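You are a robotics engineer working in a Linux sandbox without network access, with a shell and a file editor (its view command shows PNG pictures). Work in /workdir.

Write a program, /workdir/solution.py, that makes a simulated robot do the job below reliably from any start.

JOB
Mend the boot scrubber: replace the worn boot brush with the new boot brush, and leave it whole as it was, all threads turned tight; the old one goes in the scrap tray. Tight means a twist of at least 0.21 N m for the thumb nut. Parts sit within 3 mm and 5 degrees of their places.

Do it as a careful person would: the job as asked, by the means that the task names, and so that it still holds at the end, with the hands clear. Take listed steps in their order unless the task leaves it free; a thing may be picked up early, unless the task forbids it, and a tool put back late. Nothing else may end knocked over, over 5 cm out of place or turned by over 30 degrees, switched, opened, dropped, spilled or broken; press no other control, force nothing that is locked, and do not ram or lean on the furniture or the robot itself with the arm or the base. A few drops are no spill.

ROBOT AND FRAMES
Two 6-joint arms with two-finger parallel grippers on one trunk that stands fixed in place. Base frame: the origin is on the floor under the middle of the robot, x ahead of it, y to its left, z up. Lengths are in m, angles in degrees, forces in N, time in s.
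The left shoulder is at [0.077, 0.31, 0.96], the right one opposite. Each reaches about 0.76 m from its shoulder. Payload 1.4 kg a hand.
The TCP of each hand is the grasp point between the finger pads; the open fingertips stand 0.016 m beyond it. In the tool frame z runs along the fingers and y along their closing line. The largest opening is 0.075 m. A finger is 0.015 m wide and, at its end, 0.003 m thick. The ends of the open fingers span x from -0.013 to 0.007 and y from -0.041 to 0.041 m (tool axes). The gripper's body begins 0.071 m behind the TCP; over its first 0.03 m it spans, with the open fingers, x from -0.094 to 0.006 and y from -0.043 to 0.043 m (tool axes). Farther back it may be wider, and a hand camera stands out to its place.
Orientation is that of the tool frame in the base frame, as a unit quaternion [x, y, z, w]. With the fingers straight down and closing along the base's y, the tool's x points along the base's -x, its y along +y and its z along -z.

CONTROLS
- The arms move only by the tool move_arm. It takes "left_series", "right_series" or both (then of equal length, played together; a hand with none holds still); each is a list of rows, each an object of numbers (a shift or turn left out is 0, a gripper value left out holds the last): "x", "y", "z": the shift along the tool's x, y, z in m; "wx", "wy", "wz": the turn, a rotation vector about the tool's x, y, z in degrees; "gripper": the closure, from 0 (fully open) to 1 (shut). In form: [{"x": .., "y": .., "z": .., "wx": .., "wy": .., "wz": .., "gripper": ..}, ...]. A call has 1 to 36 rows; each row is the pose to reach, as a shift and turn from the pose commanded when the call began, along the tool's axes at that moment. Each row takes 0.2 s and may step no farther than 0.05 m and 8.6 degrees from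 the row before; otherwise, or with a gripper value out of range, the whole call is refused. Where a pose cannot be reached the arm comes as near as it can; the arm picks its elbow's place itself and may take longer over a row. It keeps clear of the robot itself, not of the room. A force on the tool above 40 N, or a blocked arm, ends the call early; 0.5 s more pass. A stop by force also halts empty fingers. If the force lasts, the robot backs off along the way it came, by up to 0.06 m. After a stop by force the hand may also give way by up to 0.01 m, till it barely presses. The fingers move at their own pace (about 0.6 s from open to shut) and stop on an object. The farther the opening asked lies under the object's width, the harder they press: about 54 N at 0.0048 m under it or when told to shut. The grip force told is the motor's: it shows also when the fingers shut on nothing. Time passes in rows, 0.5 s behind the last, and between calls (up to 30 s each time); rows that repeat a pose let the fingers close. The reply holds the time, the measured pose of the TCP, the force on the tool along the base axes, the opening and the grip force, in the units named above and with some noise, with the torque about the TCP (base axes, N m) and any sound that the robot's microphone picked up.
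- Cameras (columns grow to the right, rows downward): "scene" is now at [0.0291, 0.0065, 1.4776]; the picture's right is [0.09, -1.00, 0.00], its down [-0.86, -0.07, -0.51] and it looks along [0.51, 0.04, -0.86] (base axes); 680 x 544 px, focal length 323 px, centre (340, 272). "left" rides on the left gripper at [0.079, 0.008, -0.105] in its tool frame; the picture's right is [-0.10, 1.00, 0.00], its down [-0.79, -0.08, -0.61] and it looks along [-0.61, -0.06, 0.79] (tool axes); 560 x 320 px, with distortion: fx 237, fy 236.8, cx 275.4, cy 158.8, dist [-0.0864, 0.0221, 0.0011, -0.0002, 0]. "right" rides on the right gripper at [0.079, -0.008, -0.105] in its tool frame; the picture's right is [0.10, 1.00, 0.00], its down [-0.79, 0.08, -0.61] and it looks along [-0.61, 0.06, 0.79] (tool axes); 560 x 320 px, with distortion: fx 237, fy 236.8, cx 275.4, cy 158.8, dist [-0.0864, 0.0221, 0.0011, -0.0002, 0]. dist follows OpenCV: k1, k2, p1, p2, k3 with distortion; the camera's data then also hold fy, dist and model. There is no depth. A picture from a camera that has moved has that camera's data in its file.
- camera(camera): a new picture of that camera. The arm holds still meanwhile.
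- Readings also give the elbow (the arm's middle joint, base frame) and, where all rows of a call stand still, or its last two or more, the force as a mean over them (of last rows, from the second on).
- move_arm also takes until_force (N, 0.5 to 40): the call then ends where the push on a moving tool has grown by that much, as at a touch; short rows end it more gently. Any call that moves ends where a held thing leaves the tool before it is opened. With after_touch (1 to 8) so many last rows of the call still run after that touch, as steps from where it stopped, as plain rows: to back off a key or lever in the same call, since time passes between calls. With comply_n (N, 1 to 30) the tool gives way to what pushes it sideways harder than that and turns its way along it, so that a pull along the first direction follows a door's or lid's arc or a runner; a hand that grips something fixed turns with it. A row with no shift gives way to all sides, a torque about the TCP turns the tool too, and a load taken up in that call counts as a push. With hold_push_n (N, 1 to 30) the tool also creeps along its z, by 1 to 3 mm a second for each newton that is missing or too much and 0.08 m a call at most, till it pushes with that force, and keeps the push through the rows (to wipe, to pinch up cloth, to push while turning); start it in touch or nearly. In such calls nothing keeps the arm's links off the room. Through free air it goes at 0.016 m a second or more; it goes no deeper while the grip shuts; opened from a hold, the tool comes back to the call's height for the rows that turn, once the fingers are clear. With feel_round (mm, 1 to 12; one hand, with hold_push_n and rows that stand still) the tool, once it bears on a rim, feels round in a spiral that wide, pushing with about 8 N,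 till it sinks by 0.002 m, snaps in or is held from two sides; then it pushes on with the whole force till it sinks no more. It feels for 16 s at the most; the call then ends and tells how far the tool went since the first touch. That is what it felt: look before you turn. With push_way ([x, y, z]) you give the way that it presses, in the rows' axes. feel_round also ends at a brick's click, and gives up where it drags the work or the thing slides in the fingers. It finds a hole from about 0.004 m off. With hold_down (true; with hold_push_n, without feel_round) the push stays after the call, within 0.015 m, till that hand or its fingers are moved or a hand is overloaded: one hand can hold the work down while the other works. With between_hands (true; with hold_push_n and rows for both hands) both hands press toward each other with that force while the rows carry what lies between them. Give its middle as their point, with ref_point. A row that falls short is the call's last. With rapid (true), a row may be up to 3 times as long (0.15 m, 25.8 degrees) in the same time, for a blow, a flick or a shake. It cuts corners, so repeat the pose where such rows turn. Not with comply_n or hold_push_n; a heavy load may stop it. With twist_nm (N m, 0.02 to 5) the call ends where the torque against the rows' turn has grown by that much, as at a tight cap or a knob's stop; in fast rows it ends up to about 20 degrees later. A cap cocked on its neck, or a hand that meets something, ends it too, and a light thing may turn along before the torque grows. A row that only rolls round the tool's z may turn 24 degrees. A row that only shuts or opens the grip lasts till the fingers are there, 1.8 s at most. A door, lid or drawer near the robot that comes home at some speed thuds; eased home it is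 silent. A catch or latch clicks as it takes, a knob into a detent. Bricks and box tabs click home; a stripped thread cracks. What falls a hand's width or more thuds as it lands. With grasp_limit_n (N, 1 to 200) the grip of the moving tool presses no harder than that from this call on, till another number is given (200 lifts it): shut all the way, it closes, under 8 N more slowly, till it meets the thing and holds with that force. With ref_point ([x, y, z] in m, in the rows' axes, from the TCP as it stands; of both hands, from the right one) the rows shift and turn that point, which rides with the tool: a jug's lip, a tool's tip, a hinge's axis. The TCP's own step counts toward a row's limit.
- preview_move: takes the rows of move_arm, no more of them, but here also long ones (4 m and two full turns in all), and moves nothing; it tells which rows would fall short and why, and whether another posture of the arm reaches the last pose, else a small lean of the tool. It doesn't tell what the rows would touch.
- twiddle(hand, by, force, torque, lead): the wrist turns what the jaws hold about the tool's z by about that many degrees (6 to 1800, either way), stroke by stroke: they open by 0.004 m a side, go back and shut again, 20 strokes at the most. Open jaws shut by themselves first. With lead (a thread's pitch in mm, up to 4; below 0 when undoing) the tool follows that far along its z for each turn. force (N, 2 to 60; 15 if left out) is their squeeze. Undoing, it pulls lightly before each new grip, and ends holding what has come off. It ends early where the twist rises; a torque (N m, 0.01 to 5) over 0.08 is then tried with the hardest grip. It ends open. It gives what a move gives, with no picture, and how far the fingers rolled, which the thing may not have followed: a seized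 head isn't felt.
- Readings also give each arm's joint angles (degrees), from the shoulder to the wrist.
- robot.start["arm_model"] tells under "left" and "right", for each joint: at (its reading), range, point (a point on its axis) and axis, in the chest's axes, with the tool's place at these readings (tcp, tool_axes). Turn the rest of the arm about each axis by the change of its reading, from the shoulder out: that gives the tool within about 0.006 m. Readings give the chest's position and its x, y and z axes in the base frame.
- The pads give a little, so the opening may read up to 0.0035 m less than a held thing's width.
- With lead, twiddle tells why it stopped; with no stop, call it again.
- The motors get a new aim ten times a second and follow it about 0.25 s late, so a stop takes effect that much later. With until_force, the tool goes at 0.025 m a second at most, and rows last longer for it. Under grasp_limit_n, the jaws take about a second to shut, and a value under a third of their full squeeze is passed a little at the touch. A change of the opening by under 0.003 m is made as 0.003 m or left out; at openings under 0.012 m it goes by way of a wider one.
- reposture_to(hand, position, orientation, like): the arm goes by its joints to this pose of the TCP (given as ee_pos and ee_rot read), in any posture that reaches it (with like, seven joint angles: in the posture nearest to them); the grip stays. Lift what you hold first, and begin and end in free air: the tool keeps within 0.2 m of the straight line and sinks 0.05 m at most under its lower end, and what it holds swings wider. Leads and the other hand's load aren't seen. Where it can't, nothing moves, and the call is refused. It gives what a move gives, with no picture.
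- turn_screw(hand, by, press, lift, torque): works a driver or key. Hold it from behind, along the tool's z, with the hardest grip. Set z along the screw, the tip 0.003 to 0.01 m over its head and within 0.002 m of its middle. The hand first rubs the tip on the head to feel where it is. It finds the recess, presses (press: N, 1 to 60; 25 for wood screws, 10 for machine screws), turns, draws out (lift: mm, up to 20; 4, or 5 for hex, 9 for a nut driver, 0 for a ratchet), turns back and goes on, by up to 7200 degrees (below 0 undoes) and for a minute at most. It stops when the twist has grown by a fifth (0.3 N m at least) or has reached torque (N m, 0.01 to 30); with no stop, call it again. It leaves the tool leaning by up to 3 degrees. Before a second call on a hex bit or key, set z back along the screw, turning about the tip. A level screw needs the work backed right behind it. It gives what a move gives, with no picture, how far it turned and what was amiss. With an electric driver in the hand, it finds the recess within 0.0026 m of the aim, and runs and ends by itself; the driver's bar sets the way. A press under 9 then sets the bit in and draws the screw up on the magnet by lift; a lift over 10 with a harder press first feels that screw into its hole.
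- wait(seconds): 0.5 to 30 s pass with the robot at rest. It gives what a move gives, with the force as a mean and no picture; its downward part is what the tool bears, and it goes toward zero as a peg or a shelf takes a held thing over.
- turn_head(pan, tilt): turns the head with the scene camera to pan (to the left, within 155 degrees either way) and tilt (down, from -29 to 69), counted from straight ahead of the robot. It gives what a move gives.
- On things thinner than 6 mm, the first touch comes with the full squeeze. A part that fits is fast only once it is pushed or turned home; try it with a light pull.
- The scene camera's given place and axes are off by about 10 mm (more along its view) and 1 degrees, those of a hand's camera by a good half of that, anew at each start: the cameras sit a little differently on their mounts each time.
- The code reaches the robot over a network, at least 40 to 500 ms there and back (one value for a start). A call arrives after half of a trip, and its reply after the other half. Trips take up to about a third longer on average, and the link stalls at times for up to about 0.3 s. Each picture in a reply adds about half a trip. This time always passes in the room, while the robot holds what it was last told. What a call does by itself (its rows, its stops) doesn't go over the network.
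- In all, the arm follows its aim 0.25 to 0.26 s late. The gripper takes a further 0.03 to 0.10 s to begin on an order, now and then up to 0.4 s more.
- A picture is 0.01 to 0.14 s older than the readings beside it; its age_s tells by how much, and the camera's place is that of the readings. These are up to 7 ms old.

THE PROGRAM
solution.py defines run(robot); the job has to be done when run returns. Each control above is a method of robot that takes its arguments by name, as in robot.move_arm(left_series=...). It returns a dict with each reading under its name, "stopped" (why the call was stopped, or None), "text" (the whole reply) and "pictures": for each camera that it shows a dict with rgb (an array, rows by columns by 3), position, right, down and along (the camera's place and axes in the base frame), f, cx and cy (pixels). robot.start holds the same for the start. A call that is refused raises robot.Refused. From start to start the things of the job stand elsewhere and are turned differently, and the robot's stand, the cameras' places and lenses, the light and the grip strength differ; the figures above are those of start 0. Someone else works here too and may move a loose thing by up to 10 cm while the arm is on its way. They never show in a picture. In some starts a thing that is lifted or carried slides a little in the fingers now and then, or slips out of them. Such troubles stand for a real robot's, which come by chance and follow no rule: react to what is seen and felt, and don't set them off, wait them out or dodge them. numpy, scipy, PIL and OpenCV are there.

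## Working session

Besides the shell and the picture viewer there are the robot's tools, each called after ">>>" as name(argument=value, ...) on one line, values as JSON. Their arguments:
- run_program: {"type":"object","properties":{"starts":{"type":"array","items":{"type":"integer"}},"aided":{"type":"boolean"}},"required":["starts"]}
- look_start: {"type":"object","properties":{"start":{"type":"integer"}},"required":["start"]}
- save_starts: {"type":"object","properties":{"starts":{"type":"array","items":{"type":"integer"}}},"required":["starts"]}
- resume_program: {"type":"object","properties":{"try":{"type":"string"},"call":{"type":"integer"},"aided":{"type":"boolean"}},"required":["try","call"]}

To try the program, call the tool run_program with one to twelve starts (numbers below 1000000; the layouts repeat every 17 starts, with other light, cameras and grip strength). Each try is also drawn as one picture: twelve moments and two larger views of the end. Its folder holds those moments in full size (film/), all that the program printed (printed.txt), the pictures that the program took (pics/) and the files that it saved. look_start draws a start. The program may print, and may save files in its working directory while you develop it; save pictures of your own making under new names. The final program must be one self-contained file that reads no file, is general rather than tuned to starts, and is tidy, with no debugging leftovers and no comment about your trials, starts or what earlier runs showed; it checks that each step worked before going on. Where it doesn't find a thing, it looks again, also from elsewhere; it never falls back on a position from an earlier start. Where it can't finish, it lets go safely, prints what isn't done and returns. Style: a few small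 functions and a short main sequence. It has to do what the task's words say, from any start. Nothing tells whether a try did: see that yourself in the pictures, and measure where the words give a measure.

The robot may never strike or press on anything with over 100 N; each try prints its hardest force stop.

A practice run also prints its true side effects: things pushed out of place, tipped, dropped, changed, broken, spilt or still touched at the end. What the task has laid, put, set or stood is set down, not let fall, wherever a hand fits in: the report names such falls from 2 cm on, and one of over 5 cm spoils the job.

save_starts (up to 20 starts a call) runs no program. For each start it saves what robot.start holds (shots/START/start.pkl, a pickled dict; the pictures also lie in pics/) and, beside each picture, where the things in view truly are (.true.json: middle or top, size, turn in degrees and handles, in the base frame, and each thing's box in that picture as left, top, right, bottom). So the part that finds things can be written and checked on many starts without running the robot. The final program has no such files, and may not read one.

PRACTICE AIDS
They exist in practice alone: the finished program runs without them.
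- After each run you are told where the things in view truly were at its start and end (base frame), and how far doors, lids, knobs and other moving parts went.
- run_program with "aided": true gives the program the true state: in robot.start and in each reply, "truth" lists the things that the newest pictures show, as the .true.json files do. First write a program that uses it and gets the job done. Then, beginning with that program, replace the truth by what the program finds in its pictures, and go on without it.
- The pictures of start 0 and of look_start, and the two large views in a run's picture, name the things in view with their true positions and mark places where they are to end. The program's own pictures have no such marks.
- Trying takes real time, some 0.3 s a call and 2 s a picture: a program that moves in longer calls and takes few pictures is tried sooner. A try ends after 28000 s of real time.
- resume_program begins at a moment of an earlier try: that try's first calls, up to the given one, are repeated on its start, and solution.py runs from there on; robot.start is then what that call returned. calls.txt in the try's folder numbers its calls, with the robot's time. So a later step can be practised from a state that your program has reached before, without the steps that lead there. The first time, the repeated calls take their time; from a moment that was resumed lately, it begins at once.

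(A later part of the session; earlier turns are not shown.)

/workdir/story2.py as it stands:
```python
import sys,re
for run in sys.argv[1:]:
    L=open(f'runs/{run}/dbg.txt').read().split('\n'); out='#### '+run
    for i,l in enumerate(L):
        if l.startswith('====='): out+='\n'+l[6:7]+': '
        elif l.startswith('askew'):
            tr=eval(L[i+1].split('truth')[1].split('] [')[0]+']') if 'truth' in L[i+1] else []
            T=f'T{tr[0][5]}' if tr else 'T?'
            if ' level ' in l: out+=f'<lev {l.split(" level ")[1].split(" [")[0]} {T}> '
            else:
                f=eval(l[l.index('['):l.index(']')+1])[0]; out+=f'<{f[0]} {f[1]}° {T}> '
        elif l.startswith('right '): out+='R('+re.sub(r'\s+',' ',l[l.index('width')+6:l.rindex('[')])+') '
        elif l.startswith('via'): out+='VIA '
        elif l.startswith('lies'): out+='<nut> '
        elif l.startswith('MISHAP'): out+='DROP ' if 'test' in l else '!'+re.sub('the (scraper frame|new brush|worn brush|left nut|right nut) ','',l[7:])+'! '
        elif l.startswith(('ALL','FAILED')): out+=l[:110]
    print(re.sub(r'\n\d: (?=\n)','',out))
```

>>> run_program(starts=[36,39,41,42,43,45,48,55,57,63,64,52], aided=true)

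```text
start 36: the program ran to its end; ended at 1436 s after 687 calls; force stops 0; side effects: none; picture: runs/040_start36/film.png
truly, at the start (base frame, m): scrubber base middle [0.399, 0.114, 0.819], turned -91.0 degrees; new boot brush middle [0.426, 0.403, 0.802], turned 35.0 degrees; scraper frame middle [0.399, 0.114, 0.828], turned -91.0 degrees; thumb nut middle [0.402, 0.239, 0.828], turned -91.0 degrees; thumb nut middle [0.396, -0.011, 0.828], turned -91.0 degrees; worn boot brush middle [0.399, 0.114, 0.818], turned -91.0 degrees; scrap top [0.37, -0.197, 0.784], turned -84.0 degrees; scrap tray middle [0.37, -0.197, 0.795], turned -84.0 degrees; right bench drawer middle [0.406, -0.137, 0.662], slid to 0.0 (shut 0.0, open 0.33); middle bench drawer middle [0.406, 0.37, 0.662], slid to 0.0 (shut 0.0, open 0.33); scrubber leaflet middle [0.645, 0.079, 0.913], turned -88.0 degrees; sole brush middle [0.55, -0.33, 0.797], turned -70.0 degrees; olive duster middle [0.606, 0.484, 0.793], its own corners [[0.668, 0.546, 0.781], [0.55, 0.525, 0.782], [0.549, 0.454, 0.782], [0.67, 0.448, 0.782]], 36% lying open
truly, at the end (base frame, m): scrubber base middle [0.399, 0.114, 0.819], turned -91.0 degrees; new boot brush middle [0.399, 0.114, 0.821], turned -92.0 degrees; scraper frame middle [0.4, 0.113, 0.828], turned -91.0 degrees; thumb nut middle [0.326, 0.239, 0.807], turned -116.0 degrees; thumb nut middle [0.325, -0.007, 0.807], turned -13.0 degrees; worn boot brush middle [0.393, -0.197, 0.803], turned -175.0 degrees; scrap top [0.372, -0.197, 0.784], turned -84.0 degrees; scrap tray middle [0.372, -0.197, 0.795], turned -84.0 degrees; sole brush middle [0.55, -0.33, 0.797], turned -70.0 degrees; middle bench drawer middle [0.406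, 0.37, 0.662], slid to 0.0 (shut 0.0, open 0.33); olive duster middle [0.606, 0.484, 0.793], its own corners [[0.668, 0.546, 0.781], [0.55, 0.525, 0.782], [0.549, 0.454, 0.782], [0.67, 0.448, 0.782]], 36% lying open
truly, parts that move: right bench drawer slides from 0 (shut) to 330 (open) mm: 0 at the start, 0 to 0 on the way, 0 at the end; middle bench drawer slides from 0 (shut) to 330 (open) mm: 0 at the start, 0 to 0 on the way, 0 at the end; left small cupboard door turns from 0 (shut) to 112 (open) degrees: 0 at the start, 0 to 0 on the way, 0 at the end; right small cupboard door turns from 0 (shut) to 112 (open) degrees: 0 at the start, 0 to 0 on the way, 0 at the end; left bench drawer slides from 0 (shut) to 330 (open) mm: 0 at the start, 0 to 0 on the way, 0 at the end
Trying again: dropped for the test.
Trying again: the worn brush is not in the fingers.
Trying again: dropped for the test.
Trying again: the worn brush does not lie in its place.
Trying again: the worn brush is not in the fingers.
Trying again: dropped for the test.
Trying again: the scraper frame is not in the fingers.
Trying again: dropped for the test.
Trying again: the scraper frame is not where it was.
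Trying again: the scraper frame is not where it was.
Trying again: the scraper frame is not where it was.

start 39: the program ran to its end; ended at 994 s after 565 calls; force stops 0; side effects: none; picture: runs/040_start39/film.png
truly, at the start (base frame, m): scrubber base middle [0.428, 0.099, 0.819], turned -100.0 degrees; new boot brush middle [0.454, 0.406, 0.802], turned 123.0 degrees; scraper frame middle [0.428, 0.099, 0.828], turned -100.0 degrees; thumb nut middle [0.449, 0.222, 0.828], turned -100.0 degrees; thumb nut middle [0.407, -0.024, 0.828], turned -100.0 degrees; worn boot brush middle [0.428, 0.099, 0.818], turned -100.0 degrees; scrap top [0.457, -0.183, 0.784], turned -89.0 degrees; scrap tray middle [0.457, -0.183, 0.795], turned -89.0 degrees; right bench drawer middle [0.456, -0.137, 0.662], slid to 0.0 (shut 0.0, open 0.33); scrubber leaflet middle [0.684, 0.122, 0.913], turned -92.0 degrees; middle bench drawer middle [0.456, 0.37, 0.662], slid to 0.0 (shut 0.0, open 0.33)
truly, at the end (base frame, m): scrubber base middle [0.428, 0.099, 0.819], turned -100.0 degrees; new boot brush middle [0.428, 0.099, 0.821], turned -100.0 degrees; scraper frame middle [0.427, 0.099, 0.828], turned -100.0 degrees; thumb nut middle [0.382, 0.233, 0.807], turned -136.0 degrees; thumb nut middle [0.339, -0.013, 0.807], turned -22.0 degrees; worn boot brush middle [0.479, -0.183, 0.803], turned -179.0 degrees; scrap top [0.458, -0.183, 0.784], turned -89.0 degrees; scrap tray middle [0.458, -0.183, 0.795], turned -89.0 degrees; sole brush middle [0.6, -0.33, 0.797], turned -70.0 degrees; middle bench drawer middle [0.456, 0.37, 0.662], slid to 0.0 (shut 0.0, open 0.33)
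truly, parts that move: right bench drawer slides from 0 (shut) to 330 (open) mm: 0 at the start, 0 to 0 on the way, 0 at the end; middle bench drawer slides from 0 (shut) to 330 (open) mm: 0 at the start, 0 to 0 on the way, 0 at the end; left small cupboard door turns from 0 (shut) to 112 (open) degrees: 0 at the start, 0 to 0 on the way, 0 at the end; right small cupboard door turns from 0 (shut) to 112 (open) degrees: 0 at the start, 0 to 0 on the way, 0 at the end; left bench drawer slides from 0 (shut) to 330 (open) mm: 0 at the start, 0 to 0 on the way, 0 at the end
Trying again: dropped for the test.
Trying again: dropped for the test.
Trying again: the worn brush is not where it was.
Trying again: dropped for the test.
Trying again: dropped for the test.

start 41: the program ran to its end; ended at 923 s after 506 calls; force stops 0; side effects: none; picture: runs/040_start41/film.png
truly, at the start (base frame, m): scrubber base middle [0.452, 0.057, 0.819], turned -84.0 degrees; new boot brush middle [0.506, 0.345, 0.802], turned 76.0 degrees; scraper frame middle [0.452, 0.057, 0.828], turned -84.0 degrees; thumb nut middle [0.438, 0.181, 0.828], turned -84.0 degrees; thumb nut middle [0.465, -0.068, 0.828], turned -84.0 degrees; worn boot brush middle [0.452, 0.057, 0.818], turned -84.0 degrees; scrap top [0.415, -0.213, 0.784], turned -88.0 degrees; scrap tray middle [0.415, -0.213, 0.795], turned -88.0 degrees; middle bench drawer middle [0.456, 0.37, 0.662], slid to 0.0 (shut 0.0, open 0.33); right bench drawer middle [0.456, -0.137, 0.662], slid to 0.0 (shut 0.0, open 0.33)
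truly, at the end (base frame, m): scrubber base middle [0.452, 0.057, 0.819], turned -84.0 degrees; new boot brush middle [0.452, 0.057, 0.821], turned -84.0 degrees; scraper frame middle [0.453, 0.058, 0.828], turned -84.0 degrees; thumb nut middle [0.367, 0.173, 0.807], turned -124.0 degrees; thumb nut middle [0.387, -0.076, 0.807], turned -125.0 degrees; worn boot brush middle [0.426, -0.214, 0.803], turned 2.0 degrees; scrap top [0.415, -0.213, 0.784], turned -88.0 degrees; scrap tray middle [0.415, -0.213, 0.795], turned -88.0 degrees; middle bench drawer middle [0.456, 0.37, 0.662], slid to 0.0 (shut 0.0, open 0.33); sole brush middle [0.6, -0.33, 0.797], turned -70.0 degrees
truly, parts that move: middle bench drawer slides from 0 (shut) to 330 (open) mm: 0 at the start, 0 to 0 on the way, 0 at the end; right bench drawer slides from 0 (shut) to 330 (open) mm: 0 at the start, 0 to 0 on the way, 0 at the end; left small cupboard door turns from 0 (shut) to 112 (open) degrees: 0 at the start, 0 to 0 on the way, 0 at the end; right small cupboard door turns from 0 (shut) to 112 (open) degrees: 0 at the start, 0 to 0 on the way, 0 at the end; left bench drawer slides from 0 (shut) to 330 (open) mm: 0 at the start, 0 to 0 on the way, 0 at the end
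Trying again: dropped for the test.
Trying again: dropped for the test.
Trying again: the new brush has moved.
Trying again: dropped for the test.
Trying again: dropped for the test.

start 42: the program ran to its end; ended at 929 s after 548 calls; force stops 0; side effects: none; picture: runs/040_start42/film.png
truly, at the start (base frame, m): scrubber base middle [0.513, 0.036, 0.819], turned -96.0 degrees; new boot brush middle [0.467, 0.331, 0.802], turned -40.0 degrees; scraper frame middle [0.513, 0.036, 0.828], turned -96.0 degrees; thumb nut middle [0.527, 0.16, 0.828], turned -96.0 degrees; thumb nut middle [0.499, -0.088, 0.828], turned -96.0 degrees; worn boot brush middle [0.513, 0.036, 0.818], turned -96.0 degrees; scrap top [0.475, -0.252, 0.784], turned -88.0 degrees; scrap tray middle [0.475, -0.252, 0.795], turned -88.0 degrees; middle bench drawer middle [0.506, 0.32, 0.662], slid to 0.0 (shut 0.0, open 0.33); right bench drawer middle [0.506, -0.187, 0.662], slid to 0.0 (shut 0.0, open 0.33)
truly, at the end (base frame, m): scrubber base middle [0.513, 0.036, 0.819], turned -96.0 degrees; new boot brush middle [0.514, 0.035, 0.821], turned -96.0 degrees; scraper frame middle [0.513, 0.035, 0.828], turned -96.0 degrees; thumb nut middle [0.455, 0.166, 0.807], turned -128.0 degrees; thumb nut middle [0.432, -0.082, 0.807], turned 27.0 degrees; worn boot brush middle [0.483, -0.255, 0.803], turned -179.0 degrees; scrap top [0.475, -0.252, 0.784], turned -88.0 degrees; scrap tray middle [0.475, -0.252, 0.795], turned -88.0 degrees
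truly, parts that move: middle bench drawer slides from 0 (shut) to 330 (open) mm: 0 at the start, 0 to 0 on the way, 0 at the end; right bench drawer slides from 0 (shut) to 330 (open) mm: 0 at the start, 0 to 0 on the way, 0 at the end; left small cupboard door turns from 0 (shut) to 112 (open) degrees: 0 at the start, 0 to 0 on the way, 0 at the end; right small cupboard door turns from 0 (shut) to 112 (open) degrees: 0 at the start, 0 to 0 on the way, 0 at the end; left bench drawer slides from 0 (shut) to 330 (open) mm: 0 at the start, 0 to 0 on the way, 0 at the end
Trying again: dropped for the test.
Trying again: dropped for the test.
Trying again: dropped for the test.
Trying again: dropped for the test.

start 43: the program ran to its end; ended at 1342 s after 605 calls; force stops 0; side effects: none; picture: runs/040_start43/film.png
truly, at the start (base frame, m): scrubber base middle [0.423, -0.039, 0.819], turned -99.0 degrees; new boot brush middle [0.487, 0.305, 0.802], turned 71.0 degrees; scraper frame middle [0.423, -0.039, 0.828], turned -99.0 degrees; thumb nut middle [0.443, 0.084, 0.828], turned -99.0 degrees; thumb nut middle [0.403, -0.163, 0.828], turned -99.0 degrees; worn boot brush middle [0.423, -0.039, 0.818], turned -99.0 degrees; scrap top [0.44, -0.295, 0.784], turned -90.0 degrees; scrap tray middle [0.44, -0.295, 0.795], turned -90.0 degrees; right bench drawer middle [0.456, -0.237, 0.662], slid to 0.0 (shut 0.0, open 0.33); middle bench drawer middle [0.456, 0.27, 0.662], slid to 0.0 (shut 0.0, open 0.33); scrubber leaflet middle [0.678, -0.03, 0.913], turned -91.0 degrees
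truly, at the end (base frame, m): scrubber base middle [0.423, -0.039, 0.819], turned -99.0 degrees; new boot brush middle [0.423, -0.04, 0.821], turned 81.0 degrees; scraper frame middle [0.423, -0.039, 0.828], turned -99.0 degrees; thumb nut middle [0.374, 0.094, 0.807], turned -115.0 degrees; thumb nut middle [0.335, -0.152, 0.807], turned -161.0 degrees; worn boot brush middle [0.44, -0.297, 0.803], turned 180.0 degrees; scrap top [0.44, -0.295, 0.784], turned -90.0 degrees; scrap tray middle [0.44, -0.295, 0.795], turned -90.0 degrees; sole brush middle [0.6, -0.43, 0.797], turned -70.0 degrees
truly, parts that move: right bench drawer slides from 0 (shut) to 330 (open) mm: 0 at the start, 0 to 0 on the way, 0 at the end; middle bench drawer slides from 0 (shut) to 330 (open) mm: 0 at the start, 0 to 0 on the way, 0 at the end; left bench drawer slides from 0 (shut) to 330 (open) mm: 0 at the start, 0 to 0 on the way, 0 at the end; left small cupboard door turns from 0 (shut) to 112 (open) degrees: 0 at the start, 0 to 0 on the way, 0 at the end; right small cupboard door turns from 0 (shut) to 112 (open) degrees: 0 at the start, 0 to 0 on the way, 0 at the end
Trying again: dropped for the test.
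Trying again: dropped for the test.
Trying again: the worn brush is not where it was.
Trying again: dropped for the test.
Trying again: dropped for the test.
Trying again: the scraper frame is not where it was.
Trying again: the scraper frame has moved.
Trying again: the scraper frame has moved.
Trying again: the scraper frame has moved.
Trying again: the scraper frame has moved.
Trying again: the scraper frame has moved.
Trying again: the scraper frame has moved.
Trying again: the scraper frame has moved.
Trying again: the scraper frame has moved.
FAILED put the scraper frame back the scraper frame is not in its place

start 45: the program ran to its end; ended at 1308 s after 492 calls; force stops 0; side effects: none; picture: runs/040_start45/film.png
truly, at the start (base frame, m): scrubber base middle [0.43, -0.014, 0.819], turned -86.0 degrees; new boot brush middle [0.472, 0.306, 0.802], turned 108.0 degrees; scraper frame middle [0.43, -0.014, 0.828], turned -86.0 degrees; thumb nut middle [0.422, 0.111, 0.828], turned -86.0 degrees; thumb nut middle [0.438, -0.138, 0.828], turned -86.0 degrees; worn boot brush middle [0.43, -0.014, 0.818], turned -86.0 degrees; scrap top [0.424, -0.345, 0.784], turned -97.0 degrees; scrap tray middle [0.424, -0.345, 0.795], turned -97.0 degrees; right bench drawer middle [0.456, -0.237, 0.662], slid to 0.0 (shut 0.0, open 0.33); middle bench drawer middle [0.456, 0.27, 0.662], slid to 0.0 (shut 0.0, open 0.33); scrubber leaflet middle [0.678, -0.008, 0.913], turned -92.0 degrees
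truly, at the end (base frame, m): scrubber base middle [0.43, -0.014, 0.819], turned -86.0 degrees; new boot brush middle [0.494, 0.138, 0.823], turned 79.0 degrees; scraper frame middle [0.454, -0.525, 0.791], turned 0.0 degrees; thumb nut middle [0.353, 0.107, 0.807], turned -143.0 degrees; thumb nut middle [0.369, -0.143, 0.807], turned -173.0 degrees; worn boot brush middle [0.421, -0.346, 0.803], turned 173.0 degrees; scrap top [0.424, -0.345, 0.784], turned -97.0 degrees; scrap tray middle [0.424, -0.345, 0.795], turned -97.0 degrees; sole brush middle [0.6, -0.43, 0.797], turned -70.0 degrees
truly, parts that move: right bench drawer slides from 0 (shut) to 330 (open) mm: 0 at the start, 0 to 0 on the way, 0 at the end; middle bench drawer slides from 0 (shut) to 330 (open) mm: 0 at the start, 0 to 0 on the way, 0 at the end; left bench drawer slides from 0 (shut) to 330 (open) mm: 0 at the start, 0 to 0 on the way, 0 at the end; left small cupboard door turns from 0 (shut) to 112 (open) degrees: 0 at the start, 0 to 0 on the way, 0 at the end; right small cupboard door turns from 0 (shut) to 112 (open) degrees: 0 at the start, 0 to 0 on the way, 0 at the end
Trying again: dropped for the test.
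Trying again: dropped for the test.
Trying again: dropped for the test.
Trying again: the new brush lies where no hand can grip it.
Trying again: the new brush lies where no hand can grip it.
Trying again: the new brush lies where no hand can grip it.
Trying again: the new brush lies where no hand can grip it.
Trying again: the new brush lies where no hand can grip it.
Trying again: the new brush lies where no hand can grip it.
Trying again: the new brush lies where no hand can grip it.
Trying again: the new brush lies where no hand can grip it.
Trying again: the new brush lies where no hand can grip it.
FAILED fit the new brush the new brush is not in its place

start 48: the program ran to its end; ended at 1516 s after 776 calls; force stops 0; side effects: none; picture: runs/040_start48/film.png
truly, at the start (base frame, m): scrubber base middle [0.333, -0.05, 0.819], turned -77.0 degrees; new boot brush middle [0.357, 0.219, 0.802], turned -3.0 degrees; scraper frame middle [0.333, -0.05, 0.828], turned -77.0 degrees; thumb nut middle [0.306, 0.072, 0.828], turned -77.0 degrees; thumb nut middle [0.361, -0.172, 0.828], turned -77.0 degrees; worn boot brush middle [0.333, -0.05, 0.818], turned -77.0 degrees; scrap top [0.363, -0.329, 0.784], turned -92.0 degrees; scrap tray middle [0.363, -0.329, 0.795], turned -92.0 degrees; scrubber leaflet middle [0.598, -0.085, 0.913], turned -89.0 degrees; right bench drawer middle [0.356, -0.287, 0.662], slid to 0.0 (shut 0.0, open 0.33); sole brush middle [0.5, -0.48, 0.797], turned -70.0 degrees; right small cupboard door middle [0.724, -0.219, 1.002], turned to 0.0 degrees (shut 0.0, open 112.0)
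truly, at the end (base frame, m): scrubber base middle [0.333, -0.05, 0.819], turned -77.0 degrees; new boot brush middle [0.334, -0.05, 0.821], turned -77.0 degrees; scraper frame middle [0.334, -0.051, 0.828], turned -77.0 degrees; thumb nut middle [0.241, 0.055, 0.807], turned -108.0 degrees; thumb nut middle [0.295, -0.187, 0.807], turned -155.0 degrees; worn boot brush middle [0.369, -0.327, 0.803], turned 178.0 degrees; scrap top [0.362, -0.329, 0.784], turned -92.0 degrees; scrap tray middle [0.362, -0.329, 0.795], turned -92.0 degrees; sole brush middle [0.5, -0.48, 0.797], turned -70.0 degrees; school shoe middle [0.571, 0.475, 0.815], turned 4.0 degrees; olive duster middle [0.556, 0.334, 0.793], its own corners [[0.618, 0.396, 0.781], [0.499, 0.375, 0.782], [0.499, 0.304, 0.782], [0.62, 0.298, 0.782]], 36% lying open; school shoe middle [0.569, 0.585, 0.815], turned 4.0 degrees
truly, parts that move: right bench drawer slides from 0 (shut) to 330 (open) mm: 0 at the start, 0 to 0 on the way, 0 at the end; right small cupboard door turns from 0 (shut) to 112 (open) degrees: 0 at the start, 0 to 0 on the way, 0 at the end; left small cupboard door turns from 0 (shut) to 112 (open) degrees: 0 at the start, 0 to 0 on the way, 0 at the end; left bench drawer slides from 0 (shut) to 330 (open) mm: 0 at the start, 0 to 0 on the way, 0 at the end; middle bench drawer slides from 0 (shut) to 330 (open) mm: 0 at the start, 0 to 0 on the way, 0 at the end
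Trying again: dropped for the test.
Trying again: the scraper frame is not in the fingers.
Trying again: dropped for the test.
Trying again: the worn brush has moved.
Trying again: dropped for the test.
Trying again: the new brush is not in the fingers.
Trying again: the new brush met something.
Trying again: the new brush is not in the fingers.
Trying again: dropped for the test.
Trying again: the scraper frame is not in the fingers.
Trying again: the scraper frame is not in the fingers.
Trying again: the scraper frame is not in the fingers.

start 55: the program ran to its end; ended at 1080 s after 612 calls; force stops 0; side effects: none; picture: runs/040_start55/film.png
truly, at the start (base frame, m): scrubber base middle [0.506, 0.064, 0.819], turned -100.0 degrees; new boot brush middle [0.563, 0.328, 0.802], turned -22.0 degrees; scraper frame middle [0.506, 0.064, 0.828], turned -100.0 degrees; thumb nut middle [0.527, 0.187, 0.828], turned -100.0 degrees; thumb nut middle [0.486, -0.06, 0.828], turned -100.0 degrees; worn boot brush middle [0.506, 0.064, 0.818], turned -100.0 degrees; scrap top [0.474, -0.292, 0.784], turned -92.0 degrees; scrap tray middle [0.474, -0.292, 0.795], turned -92.0 degrees; right bench drawer middle [0.506, -0.187, 0.662], slid to 0.0 (shut 0.0, open 0.33); middle bench drawer middle [0.506, 0.32, 0.662], slid to 0.0 (shut 0.0, open 0.33)
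truly, at the end (base frame, m): scrubber base middle [0.506, 0.064, 0.819], turned -99.0 degrees; new boot brush middle [0.506, 0.063, 0.821], turned -99.0 degrees; scraper frame middle [0.506, 0.063, 0.828], turned 81.0 degrees; thumb nut middle [0.458, 0.198, 0.807], turned 45.0 degrees; thumb nut middle [0.42, -0.046, 0.807], turned -101.0 degrees; worn boot brush middle [0.488, -0.293, 0.803], turned 178.0 degrees; scrap top [0.474, -0.292, 0.784], turned -92.0 degrees; scrap tray middle [0.474, -0.292, 0.795], turned -92.0 degrees
truly, parts that move: right bench drawer slides from 0 (shut) to 330 (open) mm: 0 at the start, 0 to 0 on the way, 0 at the end; middle bench drawer slides from 0 (shut) to 330 (open) mm: 0 at the start, 0 to 0 on the way, 0 at the end; left small cupboard door turns from 0 (shut) to 112 (open) degrees: 0 at the start, 0 to 0 on the way, 0 at the end; right small cupboard door turns from 0 (shut) to 112 (open) degrees: 0 at the start, 0 to 0 on the way, 0 at the end; left bench drawer slides from 0 (shut) to 330 (open) mm: 0 at the start, 0 to 0 on the way, 0 at the end
Trying again: the left nut is not in the fingers.
Trying again: the left nut is not in the fingers.
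Trying again: dropped for the test.
Trying again: dropped for the test.
Trying again: the right hand met something.
Trying again: the worn brush met something.
Trying again: dropped for the test.
Trying again: dropped for the test.

start 57: the program ran to its end; ended at 873 s after 353 calls; force stops 0; side effects: none; picture: runs/040_start57/film.png
truly, at the start (base frame, m): scrubber base middle [0.396, 0.043, 0.819], turned -97.0 degrees; new boot brush middle [0.345, 0.279, 0.802], turned -168.0 degrees; scraper frame middle [0.396, 0.043, 0.828], turned -97.0 degrees; thumb nut middle [0.411, 0.167, 0.828], turned -97.0 degrees; thumb nut middle [0.381, -0.081, 0.828], turned -97.0 degrees; worn boot brush middle [0.396, 0.043, 0.818], turned -97.0 degrees; scrap top [0.387, -0.246, 0.784], turned -89.0 degrees; scrap tray middle [0.387, -0.246, 0.795], turned -89.0 degrees; right bench drawer middle [0.406, -0.187, 0.662], slid to 0.0 (shut 0.0, open 0.33); middle bench drawer middle [0.406, 0.32, 0.662], slid to 0.0 (shut 0.0, open 0.33); scrubber leaflet middle [0.649, -0.012, 0.913], turned -89.0 degrees; olive duster middle [0.606, 0.434, 0.793], its own corners [[0.668, 0.496, 0.781], [0.549, 0.475, 0.782], [0.549, 0.405, 0.782], [0.67, 0.399, 0.782]], 36% lying open; school shoe middle [0.621, 0.575, 0.815], turned 4.0 degrees
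truly, at the end (base frame, m): scrubber base middle [0.396, 0.043, 0.819], turned -97.0 degrees; new boot brush middle [0.345, 0.279, 0.802], turned -168.0 degrees; scraper frame middle [0.351, 0.5, 0.791], turned -104.0 degrees; thumb nut middle [0.342, 0.175, 0.807], turned -133.0 degrees; thumb nut middle [0.313, -0.073, 0.807], turned -170.0 degrees; worn boot brush middle [0.414, -0.093, 0.836], turned -103.0 degrees; scrap top [0.387, -0.246, 0.784], turned -89.0 degrees; scrap tray middle [0.387, -0.246, 0.795], turned -89.0 degrees; sole brush middle [0.55, -0.38, 0.797], turned -70.0 degrees; middle bench drawer middle [0.406, 0.32, 0.662], slid to 0.0 (shut 0.0, open 0.33); olive duster middle [0.606, 0.434, 0.793], its own corners [[0.668, 0.496, 0.781], [0.549, 0.475, 0.782], [0.549, 0.405, 0.782], [0.67, 0.399, 0.782]], 36% lying open; school shoe middle [0.621, 0.575, 0.815], turned 4.0 degrees
truly, parts that move: right bench drawer slides from 0 (shut) to 330 (open) mm: 0 at the start, 0 to 0 on the way, 0 at the end; middle bench drawer slides from 0 (shut) to 330 (open) mm: 0 at the start, 0 to 0 on the way, 0 at the end; left small cupboard door turns from 0 (shut) to 112 (open) degrees: 0 at the start, 0 to 0 on the way, 0 at the end; right small cupboard door turns from 0 (shut) to 112 (open) degrees: 0 at the start, 0 to 0 on the way, 0 at the end; left bench drawer slides from 0 (shut) to 330 (open) mm: 0 at the start, 0 to 0 on the way, 0 at the end
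Trying again: dropped for the test.
Trying again: dropped for the test.
Trying again: the worn brush lies where no hand can grip it.
Trying again: the worn brush lies where no hand can grip it.
Trying again: the worn brush lies where no hand can grip it.
Trying again: the worn brush lies where no hand can grip it.
Trying again: the worn brush lies where no hand can grip it.
Trying again: the worn brush lies where no hand can grip it.
Trying again: the worn brush lies where no hand can grip it.
Trying again: the worn brush lies where no hand can grip it.
Trying again: the worn brush lies where no hand can grip it.
FAILED put the worn brush in the scrap tray the worn brush is not in its place

start 63: the program ran to its end; ended at 967 s after 368 calls; force stops 0; side effects: none; picture: runs/040_start63/film.png
truly, at the start (base frame, m): scrubber base middle [0.438, 0.026, 0.819], turned -99.0 degrees; new boot brush middle [0.456, 0.346, 0.802], turned 14.0 degrees; scraper frame middle [0.438, 0.026, 0.828], turned -99.0 degrees; thumb nut middle [0.458, 0.149, 0.828], turned -99.0 degrees; thumb nut middle [0.417, -0.097, 0.828], turned -99.0 degrees; worn boot brush middle [0.438, 0.026, 0.818], turned -99.0 degrees; scrap top [0.425, -0.279, 0.784], turned -92.0 degrees; scrap tray middle [0.425, -0.279, 0.795], turned -92.0 degrees; right bench drawer middle [0.456, -0.187, 0.662], slid to 0.0 (shut 0.0, open 0.33); middle bench drawer middle [0.456, 0.32, 0.662], slid to 0.0 (shut 0.0, open 0.33); scrubber leaflet middle [0.692, -0.004, 0.913], turned -91.0 degrees
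truly, at the end (base frame, m): scrubber base middle [0.438, 0.026, 0.819], turned -99.0 degrees; new boot brush middle [0.456, 0.346, 0.802], turned 14.0 degrees; scraper frame middle [0.322, 0.348, 0.791], turned -91.0 degrees; thumb nut middle [0.39, 0.159, 0.807], turned -133.0 degrees; thumb nut middle [0.349, -0.087, 0.807], turned 159.0 degrees; worn boot brush middle [0.437, 0.026, 0.818], turned -100.0 degrees; scrap top [0.425, -0.279, 0.784], turned -92.0 degrees; scrap tray middle [0.425, -0.279, 0.795], turned -92.0 degrees; sole brush middle [0.6, -0.38, 0.797], turned -70.0 degrees; middle bench drawer middle [0.456, 0.32, 0.662], slid to 0.0 (shut 0.0, open 0.33)
truly, parts that move: right bench drawer slides from 0 (shut) to 330 (open) mm: 0 at the start, 0 to 0 on the way, 0 at the end; middle bench drawer slides from 0 (shut) to 330 (open) mm: 0 at the start, 0 to 0 on the way, 0 at the end; left small cupboard door turns from 0 (shut) to 112 (open) degrees: 0 at the start, 0 to 0 on the way, 0 at the end; right small cupboard door turns from 0 (shut) to 112 (open) degrees: 0 at the start, 0 to 0 on the way, 0 at the end; left bench drawer slides from 0 (shut) to 330 (open) mm: 0 at the start, 0 to 0 on the way, 0 at the end
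Trying again: dropped for the test.
Trying again: the scraper frame lies where no hand can grip it.
Trying again: there is no room for the scraper frame.
Trying again: there is no room for the scraper frame.
Trying again: there is no room for the scraper frame.
Trying again: there is no room for the scraper frame.
Trying again: there is no room for the scraper frame.
Trying again: there is no room for the scraper frame.
Trying again: there is no room for the scraper frame.
Trying again: there is no room for the scraper frame.
FAILED take off the scraper frame the scraper frame is not in its place

start 64: the program ran to its end; ended at 1416 s after 701 calls; force stops 0; side effects: none; picture: runs/040_start64/film.png
truly, at the start (base frame, m): scrubber base middle [0.511, 0.021, 0.819], turned -82.0 degrees; new boot brush middle [0.498, 0.281, 0.802], turned -161.0 degrees; scraper frame middle [0.511, 0.021, 0.828], turned -82.0 degrees; thumb nut middle [0.493, 0.145, 0.828], turned -82.0 degrees; thumb nut middle [0.529, -0.103, 0.828], turned -82.0 degrees; worn boot brush middle [0.511, 0.021, 0.818], turned -82.0 degrees; scrap top [0.462, -0.251, 0.784], turned -90.0 degrees; scrap tray middle [0.462, -0.251, 0.795], turned -90.0 degrees; right bench drawer middle [0.506, -0.187, 0.662], slid to 0.0 (shut 0.0, open 0.33)
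truly, at the end (base frame, m): scrubber base middle [0.511, 0.021, 0.819], turned -82.0 degrees; new boot brush middle [0.511, 0.021, 0.821], turned 98.0 degrees; scraper frame middle [0.511, 0.02, 0.828], turned -82.0 degrees; thumb nut middle [0.426, 0.134, 0.807], turned -114.0 degrees; thumb nut middle [0.462, -0.11, 0.807], turned -8.0 degrees; worn boot brush middle [0.461, -0.252, 0.803], turned 0.0 degrees; scrap top [0.462, -0.251, 0.784], turned -90.0 degrees; scrap tray middle [0.462, -0.251, 0.795], turned -90.0 degrees
truly, parts that move: right bench drawer slides from 0 (shut) to 330 (open) mm: 0 at the start, 0 to 0 on the way, 0 at the end; middle bench drawer slides from 0 (shut) to 330 (open) mm: 0 at the start, 0 to 0 on the way, 0 at the end; left small cupboard door turns from 0 (shut) to 112 (open) degrees: 0 at the start, 0 to 0 on the way, 0 at the end; right small cupboard door turns from 0 (shut) to 112 (open) degrees: 0 at the start, 0 to 0 on the way, 0 at the end; left bench drawer slides from 0 (shut) to 330 (open) mm: 0 at the start, 0 to 0 on the way, 0 at the end
Trying again: dropped for the test.
Trying again: dropped for the test.
Trying again: the worn brush is not where it was.
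Trying again: the worn brush is not where it was.
Trying again: the worn brush is not where it was.
Trying again: the worn brush is not where it was.
Trying again: the worn brush is not where it was.
Trying again: the worn brush has moved.
Trying again: the new brush has moved.
Trying again: dropped for the test.
Trying again: the scraper frame met something.
Trying again: dropped for the test.

start 52: the program ran to its end; ended at 1194 s after 587 calls; force stops 0; side effects: none; picture: runs/040_start52/film.png
truly, at the start (base frame, m): scrubber base middle [0.304, 0.086, 0.819], turned -95.0 degrees; new boot brush middle [0.388, 0.396, 0.802], turned 9.0 degrees; scraper frame middle [0.304, 0.086, 0.828], turned -95.0 degrees; thumb nut middle [0.314, 0.211, 0.828], turned -95.0 degrees; thumb nut middle [0.293, -0.039, 0.828], turned -95.0 degrees; worn boot brush middle [0.304, 0.086, 0.818], turned -95.0 degrees; scrap top [0.353, -0.177, 0.784], turned -87.0 degrees; sole brush middle [0.5, -0.33, 0.797], turned -70.0 degrees; scrap tray middle [0.353, -0.177, 0.795], turned -87.0 degrees; steel water bowl middle [0.68, -0.355, 0.813], turned -90.0 degrees; olive duster middle [0.556, 0.484, 0.793], its own corners [[0.618, 0.546, 0.781], [0.499, 0.525, 0.782], [0.499, 0.455, 0.782], [0.62, 0.449, 0.782]], 36% lying open; scrubber leaflet middle [0.599, 0.058, 0.913], turned -90.0 degrees; left small cupboard door middle [0.724, 0.209, 1.002], turned to 0.0 degrees (shut 0.0, open 112.0); right small cupboard door middle [0.724, -0.069, 1.002], turned to 0.0 degrees (shut 0.0, open 112.0)
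truly, at the end (base frame, m): scrubber base middle [0.303, 0.086, 0.819], turned -95.0 degrees; new boot brush middle [0.304, 0.086, 0.821], turned -95.0 degrees; scraper frame middle [0.304, 0.085, 0.828], turned -95.0 degrees; thumb nut middle [0.23, 0.217, 0.807], turned -37.0 degrees; thumb nut middle [0.226, -0.032, 0.807], turned -156.0 degrees; worn boot brush middle [0.364, -0.18, 0.803], turned 5.0 degrees; scrap top [0.353, -0.177, 0.784], turned -87.0 degrees; sole brush middle [0.5, -0.33, 0.797], turned -70.0 degrees; scrap tray middle [0.353, -0.177, 0.795], turned -87.0 degrees; olive duster middle [0.556, 0.484, 0.793], its own corners [[0.618, 0.546, 0.781], [0.499, 0.525, 0.782], [0.499, 0.455, 0.782], [0.62, 0.449, 0.782]], 36% lying open; school shoe middle [0.571, 0.625, 0.815], turned 4.0 degrees
truly, parts that move: left small cupboard door turns from 0 (shut) to 112 (open) degrees: 0 at the start, 0 to 0 on the way, 0 at the end; right small cupboard door turns from 0 (shut) to 112 (open) degrees: 0 at the start, 0 to 0 on the way, 0 at the end; right bench drawer slides from 0 (shut) to 330 (open) mm: 0 at the start, 0 to 0 on the way, 0 at the end; middle bench drawer slides from 0 (shut) to 330 (open) mm: 0 at the start, 0 to 0 on the way, 0 at the end; left bench drawer slides from 0 (shut) to 330 (open) mm: 0 at the start, 0 to 0 on the way, 0 at the end
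Trying again: dropped for the test.
Trying again: dropped for the test.
Trying again: the worn brush met something.
Trying again: the worn brush met something.
Trying again: dropped for the test.
Trying again: dropped for the test.
```

```bash
cd /workdir; python story2.py 040_start{43,45,57,63,64,36,48,55,52}; for r in 43 45 57 63; do echo == $r; grep -A1 "^askew" runs/040_start$r/dbg.txt | tail -4 | cut -c1-260; done
```

```text
#### 040_start43
3: DROP <0.54 95° T57> <0.32 82° T57> <0.56 21° T57> <0.8 57° T57> R(0.003 [-78.4 0. 15. ] roll -5 slants 8 45 ) <lev 0.99 1 T0> 
4: DROP <0.79 12° T12> R(0.052 [ 0. 0. 11.] roll 0 slants 12 0 ) !is not where it was! <1.05 12° T12> R(0.036 [ 0. 0. 29.] roll 0 slants 12 0 ) <lev 0.99 0 T0> 
5: DROP <0.95 86° T85> R(0.043 [-30. 0. 21.5] roll 35 slants 4 55 ) <lev 0.99 2 T0> 
6: DROP <0.85 3° T0> !is not where it was! <0.77 3° T0> !has moved! <0.82 3° T0> !has moved! <0.75 3° T0> !has moved! <0.71 2° T0> !has moved! <0.75 2° T0> !has moved! <0.75 2° T0> !has moved! <0.75 2° T0> !has moved! <0.79 2° T0> !has moved! FAILED 6 put the scraper frame back Failed('the scraper frame is not in its place') Traceback (most recent cal
#### 040_start45
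3: DROP <1.14 48° T48> R(0.003 [-78.4 12. 15. ] roll 0 slants 38 10 ) <lev 0.99 1 T0> 
4: DROP <1.18 38° T38> R(0.036 [-30. 0. 29.] roll 0 slants 38 10 ) <lev 0.97 1 T0> VIA 
5: DROP <0.93 107° T109> !lies where no hand can grip it! <0.91 105° T109> !lies where no hand can grip it! <0.91 106° T109> !lies where no hand can grip it! <0.88 106° T109> !lies where no hand can grip it! <0.91 106° T109> !lies where no hand can grip it! <0.9 106° T109> !lies where no hand can grip it! <0.88 106° T109> !lies where no hand can grip it! <0.96 104° T109> !lies where no hand can grip it! <0.92 105° T109> !lies where no hand can grip it! FAILED 5 fit the new brush Failed('the new brush is not in its place') Traceback (most recent call last):
#### 040_start57
3: DROP <1.23 10° T10> R(0.003 [-78.4 12. 15. ] roll 0 slants 2 10 ) <lev 0.99 1 T0> 
4: DROP <0.92 39° T39> !lies where no hand can grip it! <0.94 39° T39> !lies where no hand can grip it! <0.98 39° T39> !lies where no hand can grip it! <0.98 38° T39> !lies where no hand can grip it! <0.89 39° T39> !lies where no hand can grip it! <0.93 39° T39> !lies where no hand can grip it! <0.87 39° T39> !lies where no hand can grip it! <0.94 39° T39> !lies where no hand can grip it! <0.98 39° T39> !lies where no hand can grip it! FAILED 4 put the worn brush in the scrap tray Failed('the worn brush is not in its place') Traceback (most rec
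#### 040_start63
3: DROP <1.19 48° T48> R(0.003 [-78.4 12. 15. ] roll 0 slants 28 20 ) <1.41 162° T18> !lies where no hand can grip it! <1.42 19° T18> R(0.003 [-78.4 0. 15. ] roll 0 slants 1 20 ) <lev 0.99 1 T0> !there is no room for the scraper frame! <lev 0.99 1 T0> !there is no room for the scraper frame! <lev 0.99 1 T0> !there is no room for the scraper frame! <lev 0.99 1 T0> !there is no room for the scraper frame! <lev 0.99 1 T0> !there is no room for the scraper frame! <lev 0.99 1 T0> !there is no room for the scraper frame! <lev 0.99 1 T0> !there is no room for the scraper frame! <lev 0.99 1 T0> !there is no room for the scraper frame! FAILED 3 take off the scraper frame Failed('the scraper frame is not in its place') Traceback (most recent cal
#### 040_start64
3: DROP <1.27 13° T14> R(0.003 [-78.4 -12. 15. ] roll 0 slants 13 0 ) <lev 0.99 0 T0> 
4: DROP <1.21 1° T0> !is not where it was! <1.17 1° T0> !is not where it was! <1.24 1° T0> !is not where it was! <1.21 3° T0> !is not where it was! <1.21 2° T0> !is not where it was! <1.22 1° T0> !has moved! <1.23 2° T0> 
5: !has moved! <lev 0.97 1 T0> DROP <1.24 14° T14> R(0.036 [ 0. 0. 33.] roll 0 slants 20 30 ) <lev 0.99 2 T0> 
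6: VIA !met something! <lev 0.98 1 T0> DROP <1.31 17° T17> R(0.003 [78.4 0. 15. ] roll 0 slants 20 10 ) <lev 0.99 1 T0> ALL DONE
#### 040_start36
3: DROP <0.96 22° T21> R(0.003 [78.4 0. 15. ] roll 0 slants 22 0 ) <lev 0.99 1 T0> 
4: !is not in the fingers! <1.39 2° T0> DROP <1.03 37° T36> R(0.036 [-30. 0. 29.] roll 0 slants 37 0 ) <lev 0.99 0 T0> VIA !does not lie in its place! <1.38 6° T0> !is not in the fingers! <1.43 2° T0> 
5: DROP <lev 0.94 9 T10> R(0.036 [ 0. 0. 33.] roll 0 slants 9 0 ) <lev 0.95 1 T0> 
6: !is not in the fingers! <lev 0.98 0 T0> DROP <1.0 58° T57> R(0.003 [78.4 0. 15. ] roll 0 slants 38 20 ) !is not where it was! <1.06 58° T57> R(0.003 [78.4 0. 15. ] roll 0 slants 38 20 ) !is not where it was! <1.06 58° T57> R(0.003 [78.4 0. 15. ] roll 0 slants 38 20 ) !is not where it was! <1.07 58° T57> R(0.003 [-78.4 -12. 15. ] roll 0 slants 28 30 ) <lev 0.99 0 T0> ALL DONE
#### 040_start48
3: DROP <lev 0.94 0 T0> !is not in the fingers! <lev 0.99 0 T0> 
4: DROP <1.26 6° T5> !has moved! <1.33 6° T5> R(0.052 [30. 0. 11.] roll 0 slants 4 10 ) <lev 1.0 1 T0> 
5: DROP <lev 0.99 8 T8> R(0.036 [ 0. 0. 33.] roll 0 slants 8 0 ) !is not in the fingers! <lev 0.94 6 T8> R(0.036 [ 0. 0. 33.] roll 0 slants 11 10 ) !met something! <lev 0.99 1 T0> !is not in the fingers! <1.11 1° T0> 
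6: DROP <0.61 48° T48> <0.65 48° T48> <0.91 48° T48> R(0.003 [-78.4 12. 15. ] roll 0 slants 18 30 ) <lev 0.99 1 T0> !is not in the fingers! <lev 0.98 1 T0> !is not in the fingers! <1.16 12° T13> R(0.003 [-78.4 12. 15. ] roll 0 slants 12 0 ) <lev 0.99 1 T0> !is not in the fingers! <lev 0.99 1 T0> ALL DONE
#### 040_start55
1: !is not in the fingers! !is not in the fingers! 
3: DROP <1.1 47° T48> R(0.003 [-78.4 -12. 15. ] roll 0 slants 17 30 ) <lev 0.99 1 T0> 
4: DROP <1.3 11° T12> R(0.052 [30. 0. 11.] roll 0 slants 1 10 ) <lev 1.0 0 T0> !the right hand met something! <lev 1.0 0 T0> !met something! <lev 1.0 0 T0> 
5: DROP <lev 0.96 1 T2> 
6: DROP <0.86 58° T57> R(0.003 [-78.4 -12. 15. ] roll 0 slants 28 30 ) <lev 0.99 1 T0> ALL DONE
#### 040_start52
3: DROP <1.26 25° T24> R(0.003 [-78.4 -12. 15. ] roll 0 slants 11 20 ) <lev 0.99 0 T0> 
4: DROP <1.23 14° T14> R(0.036 [ 0. 0. 29.] roll 0 slants 14 0 ) <lev 0.99 0 T0> !met something! <lev 0.99 0 T0> !met something! <lev 1.0 0 T0> 
5: DROP <1.25 15° T15> R(0.052 [ 0. 0. 11.] roll 0 slants 15 0 ) <lev 0.95 2 T0> 
6: DROP <1.24 4° T3> ALL DONE
== 43
    truth [('scraper f', 423, -39, 828, -99.0, 0)] [('scrubber ', 423, -39, 819, -99.0, 0)]
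--
askew scraper frame [(0.79, 2), (0.78, 2), (0.78, 2)] [418.34 -52.11 818.08] [-2.27 -0.26 78.94]
    truth [('scraper f', 423, -39, 828, -99.0, 0)] [('scrubber ', 423, -39, 819, -99.0, 0)]
== 45
    truth [('new boot ', 494, 138, 823, 79.0, 109)] [('scrubber ', 430, -14, 819, -86.0, 0)]
--
askew new brush [(0.92, 105), (0.89, 106), (0.76, 18)] [467.99 146.6  828.39] [105.16   1.5   78.92]
    truth [('new boot ', 494, 138, 823, 79.0, 109)] [('scrubber ', 430, -14, 819, -86.0, 0)]
== 57
    truth [('worn boot', 414, -93, 836, -103.0, 39)] [('scrubber ', 396, 43, 819, -97.0, 0)]
--
askew worn brush [(0.98, 39), (0.98, 39), (0.98, 39)] [400.23 -94.6  818.75] [38.75  3.59 77.15]
    truth [('worn boot', 414, -93, 836, -103.0, 39)] [('scrubber ', 396, 43, 819, -97.0, 0)]
== 63
    truth [('scraper f', 322, 348, 791, -91.0, 0)] [('scrubber ', 438, 26, 819, -99.0, 0)]
--
askew scraper frame level 0.99 1 [304.76 357.66 779.35]
    truth [('scraper f', 322, 348, 791, -91.0, 0)] [('scrubber ', 438, 26, 819, -99.0, 0)]
```

```bash
cd /workdir && cat off.py | head -60; cat askset.py | head -50; ls runs/040_start57 | head -30
```

```text
"""offline world from a run's saved state; arm put at a saved picture's pose"""
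import sys; sys.path.insert(0,'/workdir')
import pickle,json,numpy as np,dev,cv2
dev.load(globals()); dev.SAVE[0]=False
def log(*a):
    with np.printoptions(precision=2,suppress=True,linewidth=200): print(*a)
dev.log=log
def world_at(run,state):
    st=pickle.load(open(f'/workdir/runs/{run}/state_{state}.pkl','rb'))
    class R: start=pickle.load(open(f'/workdir/runs/{run}/start.pkl','rb'))
    w=World(R); w.told={a.name:a.mount for a in w.arms}; th=lambda i: None if i is None else w.things[i]
    for a,d in zip(w.arms,st['arms']): d.pop('limits',0); a.__dict__.update(d); a.load=th(a.load)
    for t,(p,h,*s) in zip(w.things,st['poses']): t.pose=p; t.host=th(h); t.seated=bool(s and s[0])
    w.__dict__.update(st['extra'])
    if w.bare.shape[0]==401: w.bare=np.pad(np.uint8(w.bare>0),50)
    return w
def picture(run,n,cam):
    p=json.load(open(f'/workdir/runs/{run}/pics/{n:03d}_{cam}.json')); p['rgb']=cv2.imread(f'/workdir/runs/{run}/pics/{n:03d}_{cam}.png')[:,:,::-1].copy(); return p
def view_at(w,run,n,cam,opening):
    v=View(picture(run,n,cam)); a=w.arms[cam=='right']
    off=a.offsets; a.offsets=off*0; a.joints=a.solve(v.pose@inv(w.told[cam])); a.offsets=off; a.opening=opening
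    v.pose=a.pose@a.mount; v.hand=[p.at(inv(a.mount)) for p in hand_parts(opening,a.side)]; return a,v
def fit_input(run,n):
    d,P,guess,spread,O,reach=pickle.load(open(f'/workdir/runs/{run}/fits/{n:03d}.pkl','rb'))
    v=View.__new__(View); v.__dict__.update(d); v.rgb=cv2.imread(f'/workdir/runs/{run}/'+d['file'])[:,:,::-1].copy()
    v.colour=cv2.GaussianBlur((v.rgb@OPPONENT.T).astype(np.float32),(0,0),.6)
    def mk(d): p=Part.__new__(Part); p.__dict__.update(d); return p
    return v,[mk(p) for p in P],guess,spread,[mk(p) for p in O],reach
def vec(M): return to_vector(M)*([1000]*3+[57.3]*3)
"""the askew searches of some runs as offline cases"""
from off import *
import re,glob,off
def cases(runs):
    for run in runs:
        L=open(f'/workdir/runs/{run}/dbg.txt').read().split('\n'); step=0; last=None; fresh=True
        for i,l in enumerate(L):
            if l.startswith('===== '): step=int(l[6:8])
            if l.startswith(('MISHAP','right ')): fresh=True
            if l.startswith('rest 0 ') and fresh:
                ns=[int(re.search(r'fit \((\d+)',x)[1]) for x in L[i:i+40] if x.startswith('look')][:3]
                j=next(j for j in range(i,len(L)) if L[j].startswith('askew')); name=' '.join(L[j].split()[1:3])
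                tr=eval(L[j+1].split('truth')[1].split('] [')[0]+']'); fresh=False
                if tr and tr[0][1:4]!=last: last=tr[0][1:4]; yield run,step,name,ns,tr[0][1:]
def setup(run,step,name,ns,tr):
    w=world_at(run,step-1); t=next(t for t in w.things if t.name==name); t.host=None; t.seated=False; V=[]
    for n in ns:
        v,P,g,s,O,r=fit_input(run,n); v.hand=O[-6:]; V.append(v)
    t.pose=shift(tr[0]/1000+.02,tr[1]/1000-.025,.86)@turn(z=tr[3]+12)
    return w,t,V
def error(t,pose,tr):
    c=(t.skin.max(0)+t.skin.min(0))/2
    return round(norm(apply(pose,c)*1000-tr[:3])),round(tilt_of(pose)-tr[4])
if __name__=='__main__':
    C=list(cases([f.split('/')[-1] for f in sorted(glob.glob('/workdir/runs/035*'))])); pickle.dump(C,open('/workdir/tmp/askset.pkl','wb'))
    for k,c in enumerate(C): print(k,*c)
calls.txt
dbg.txt
film
film.png
fits
moves.pkl
pics
printed.txt
solution.py
start.pkl
state_0.pkl
state_1.pkl
state_2.pkl
state_3.pkl
```

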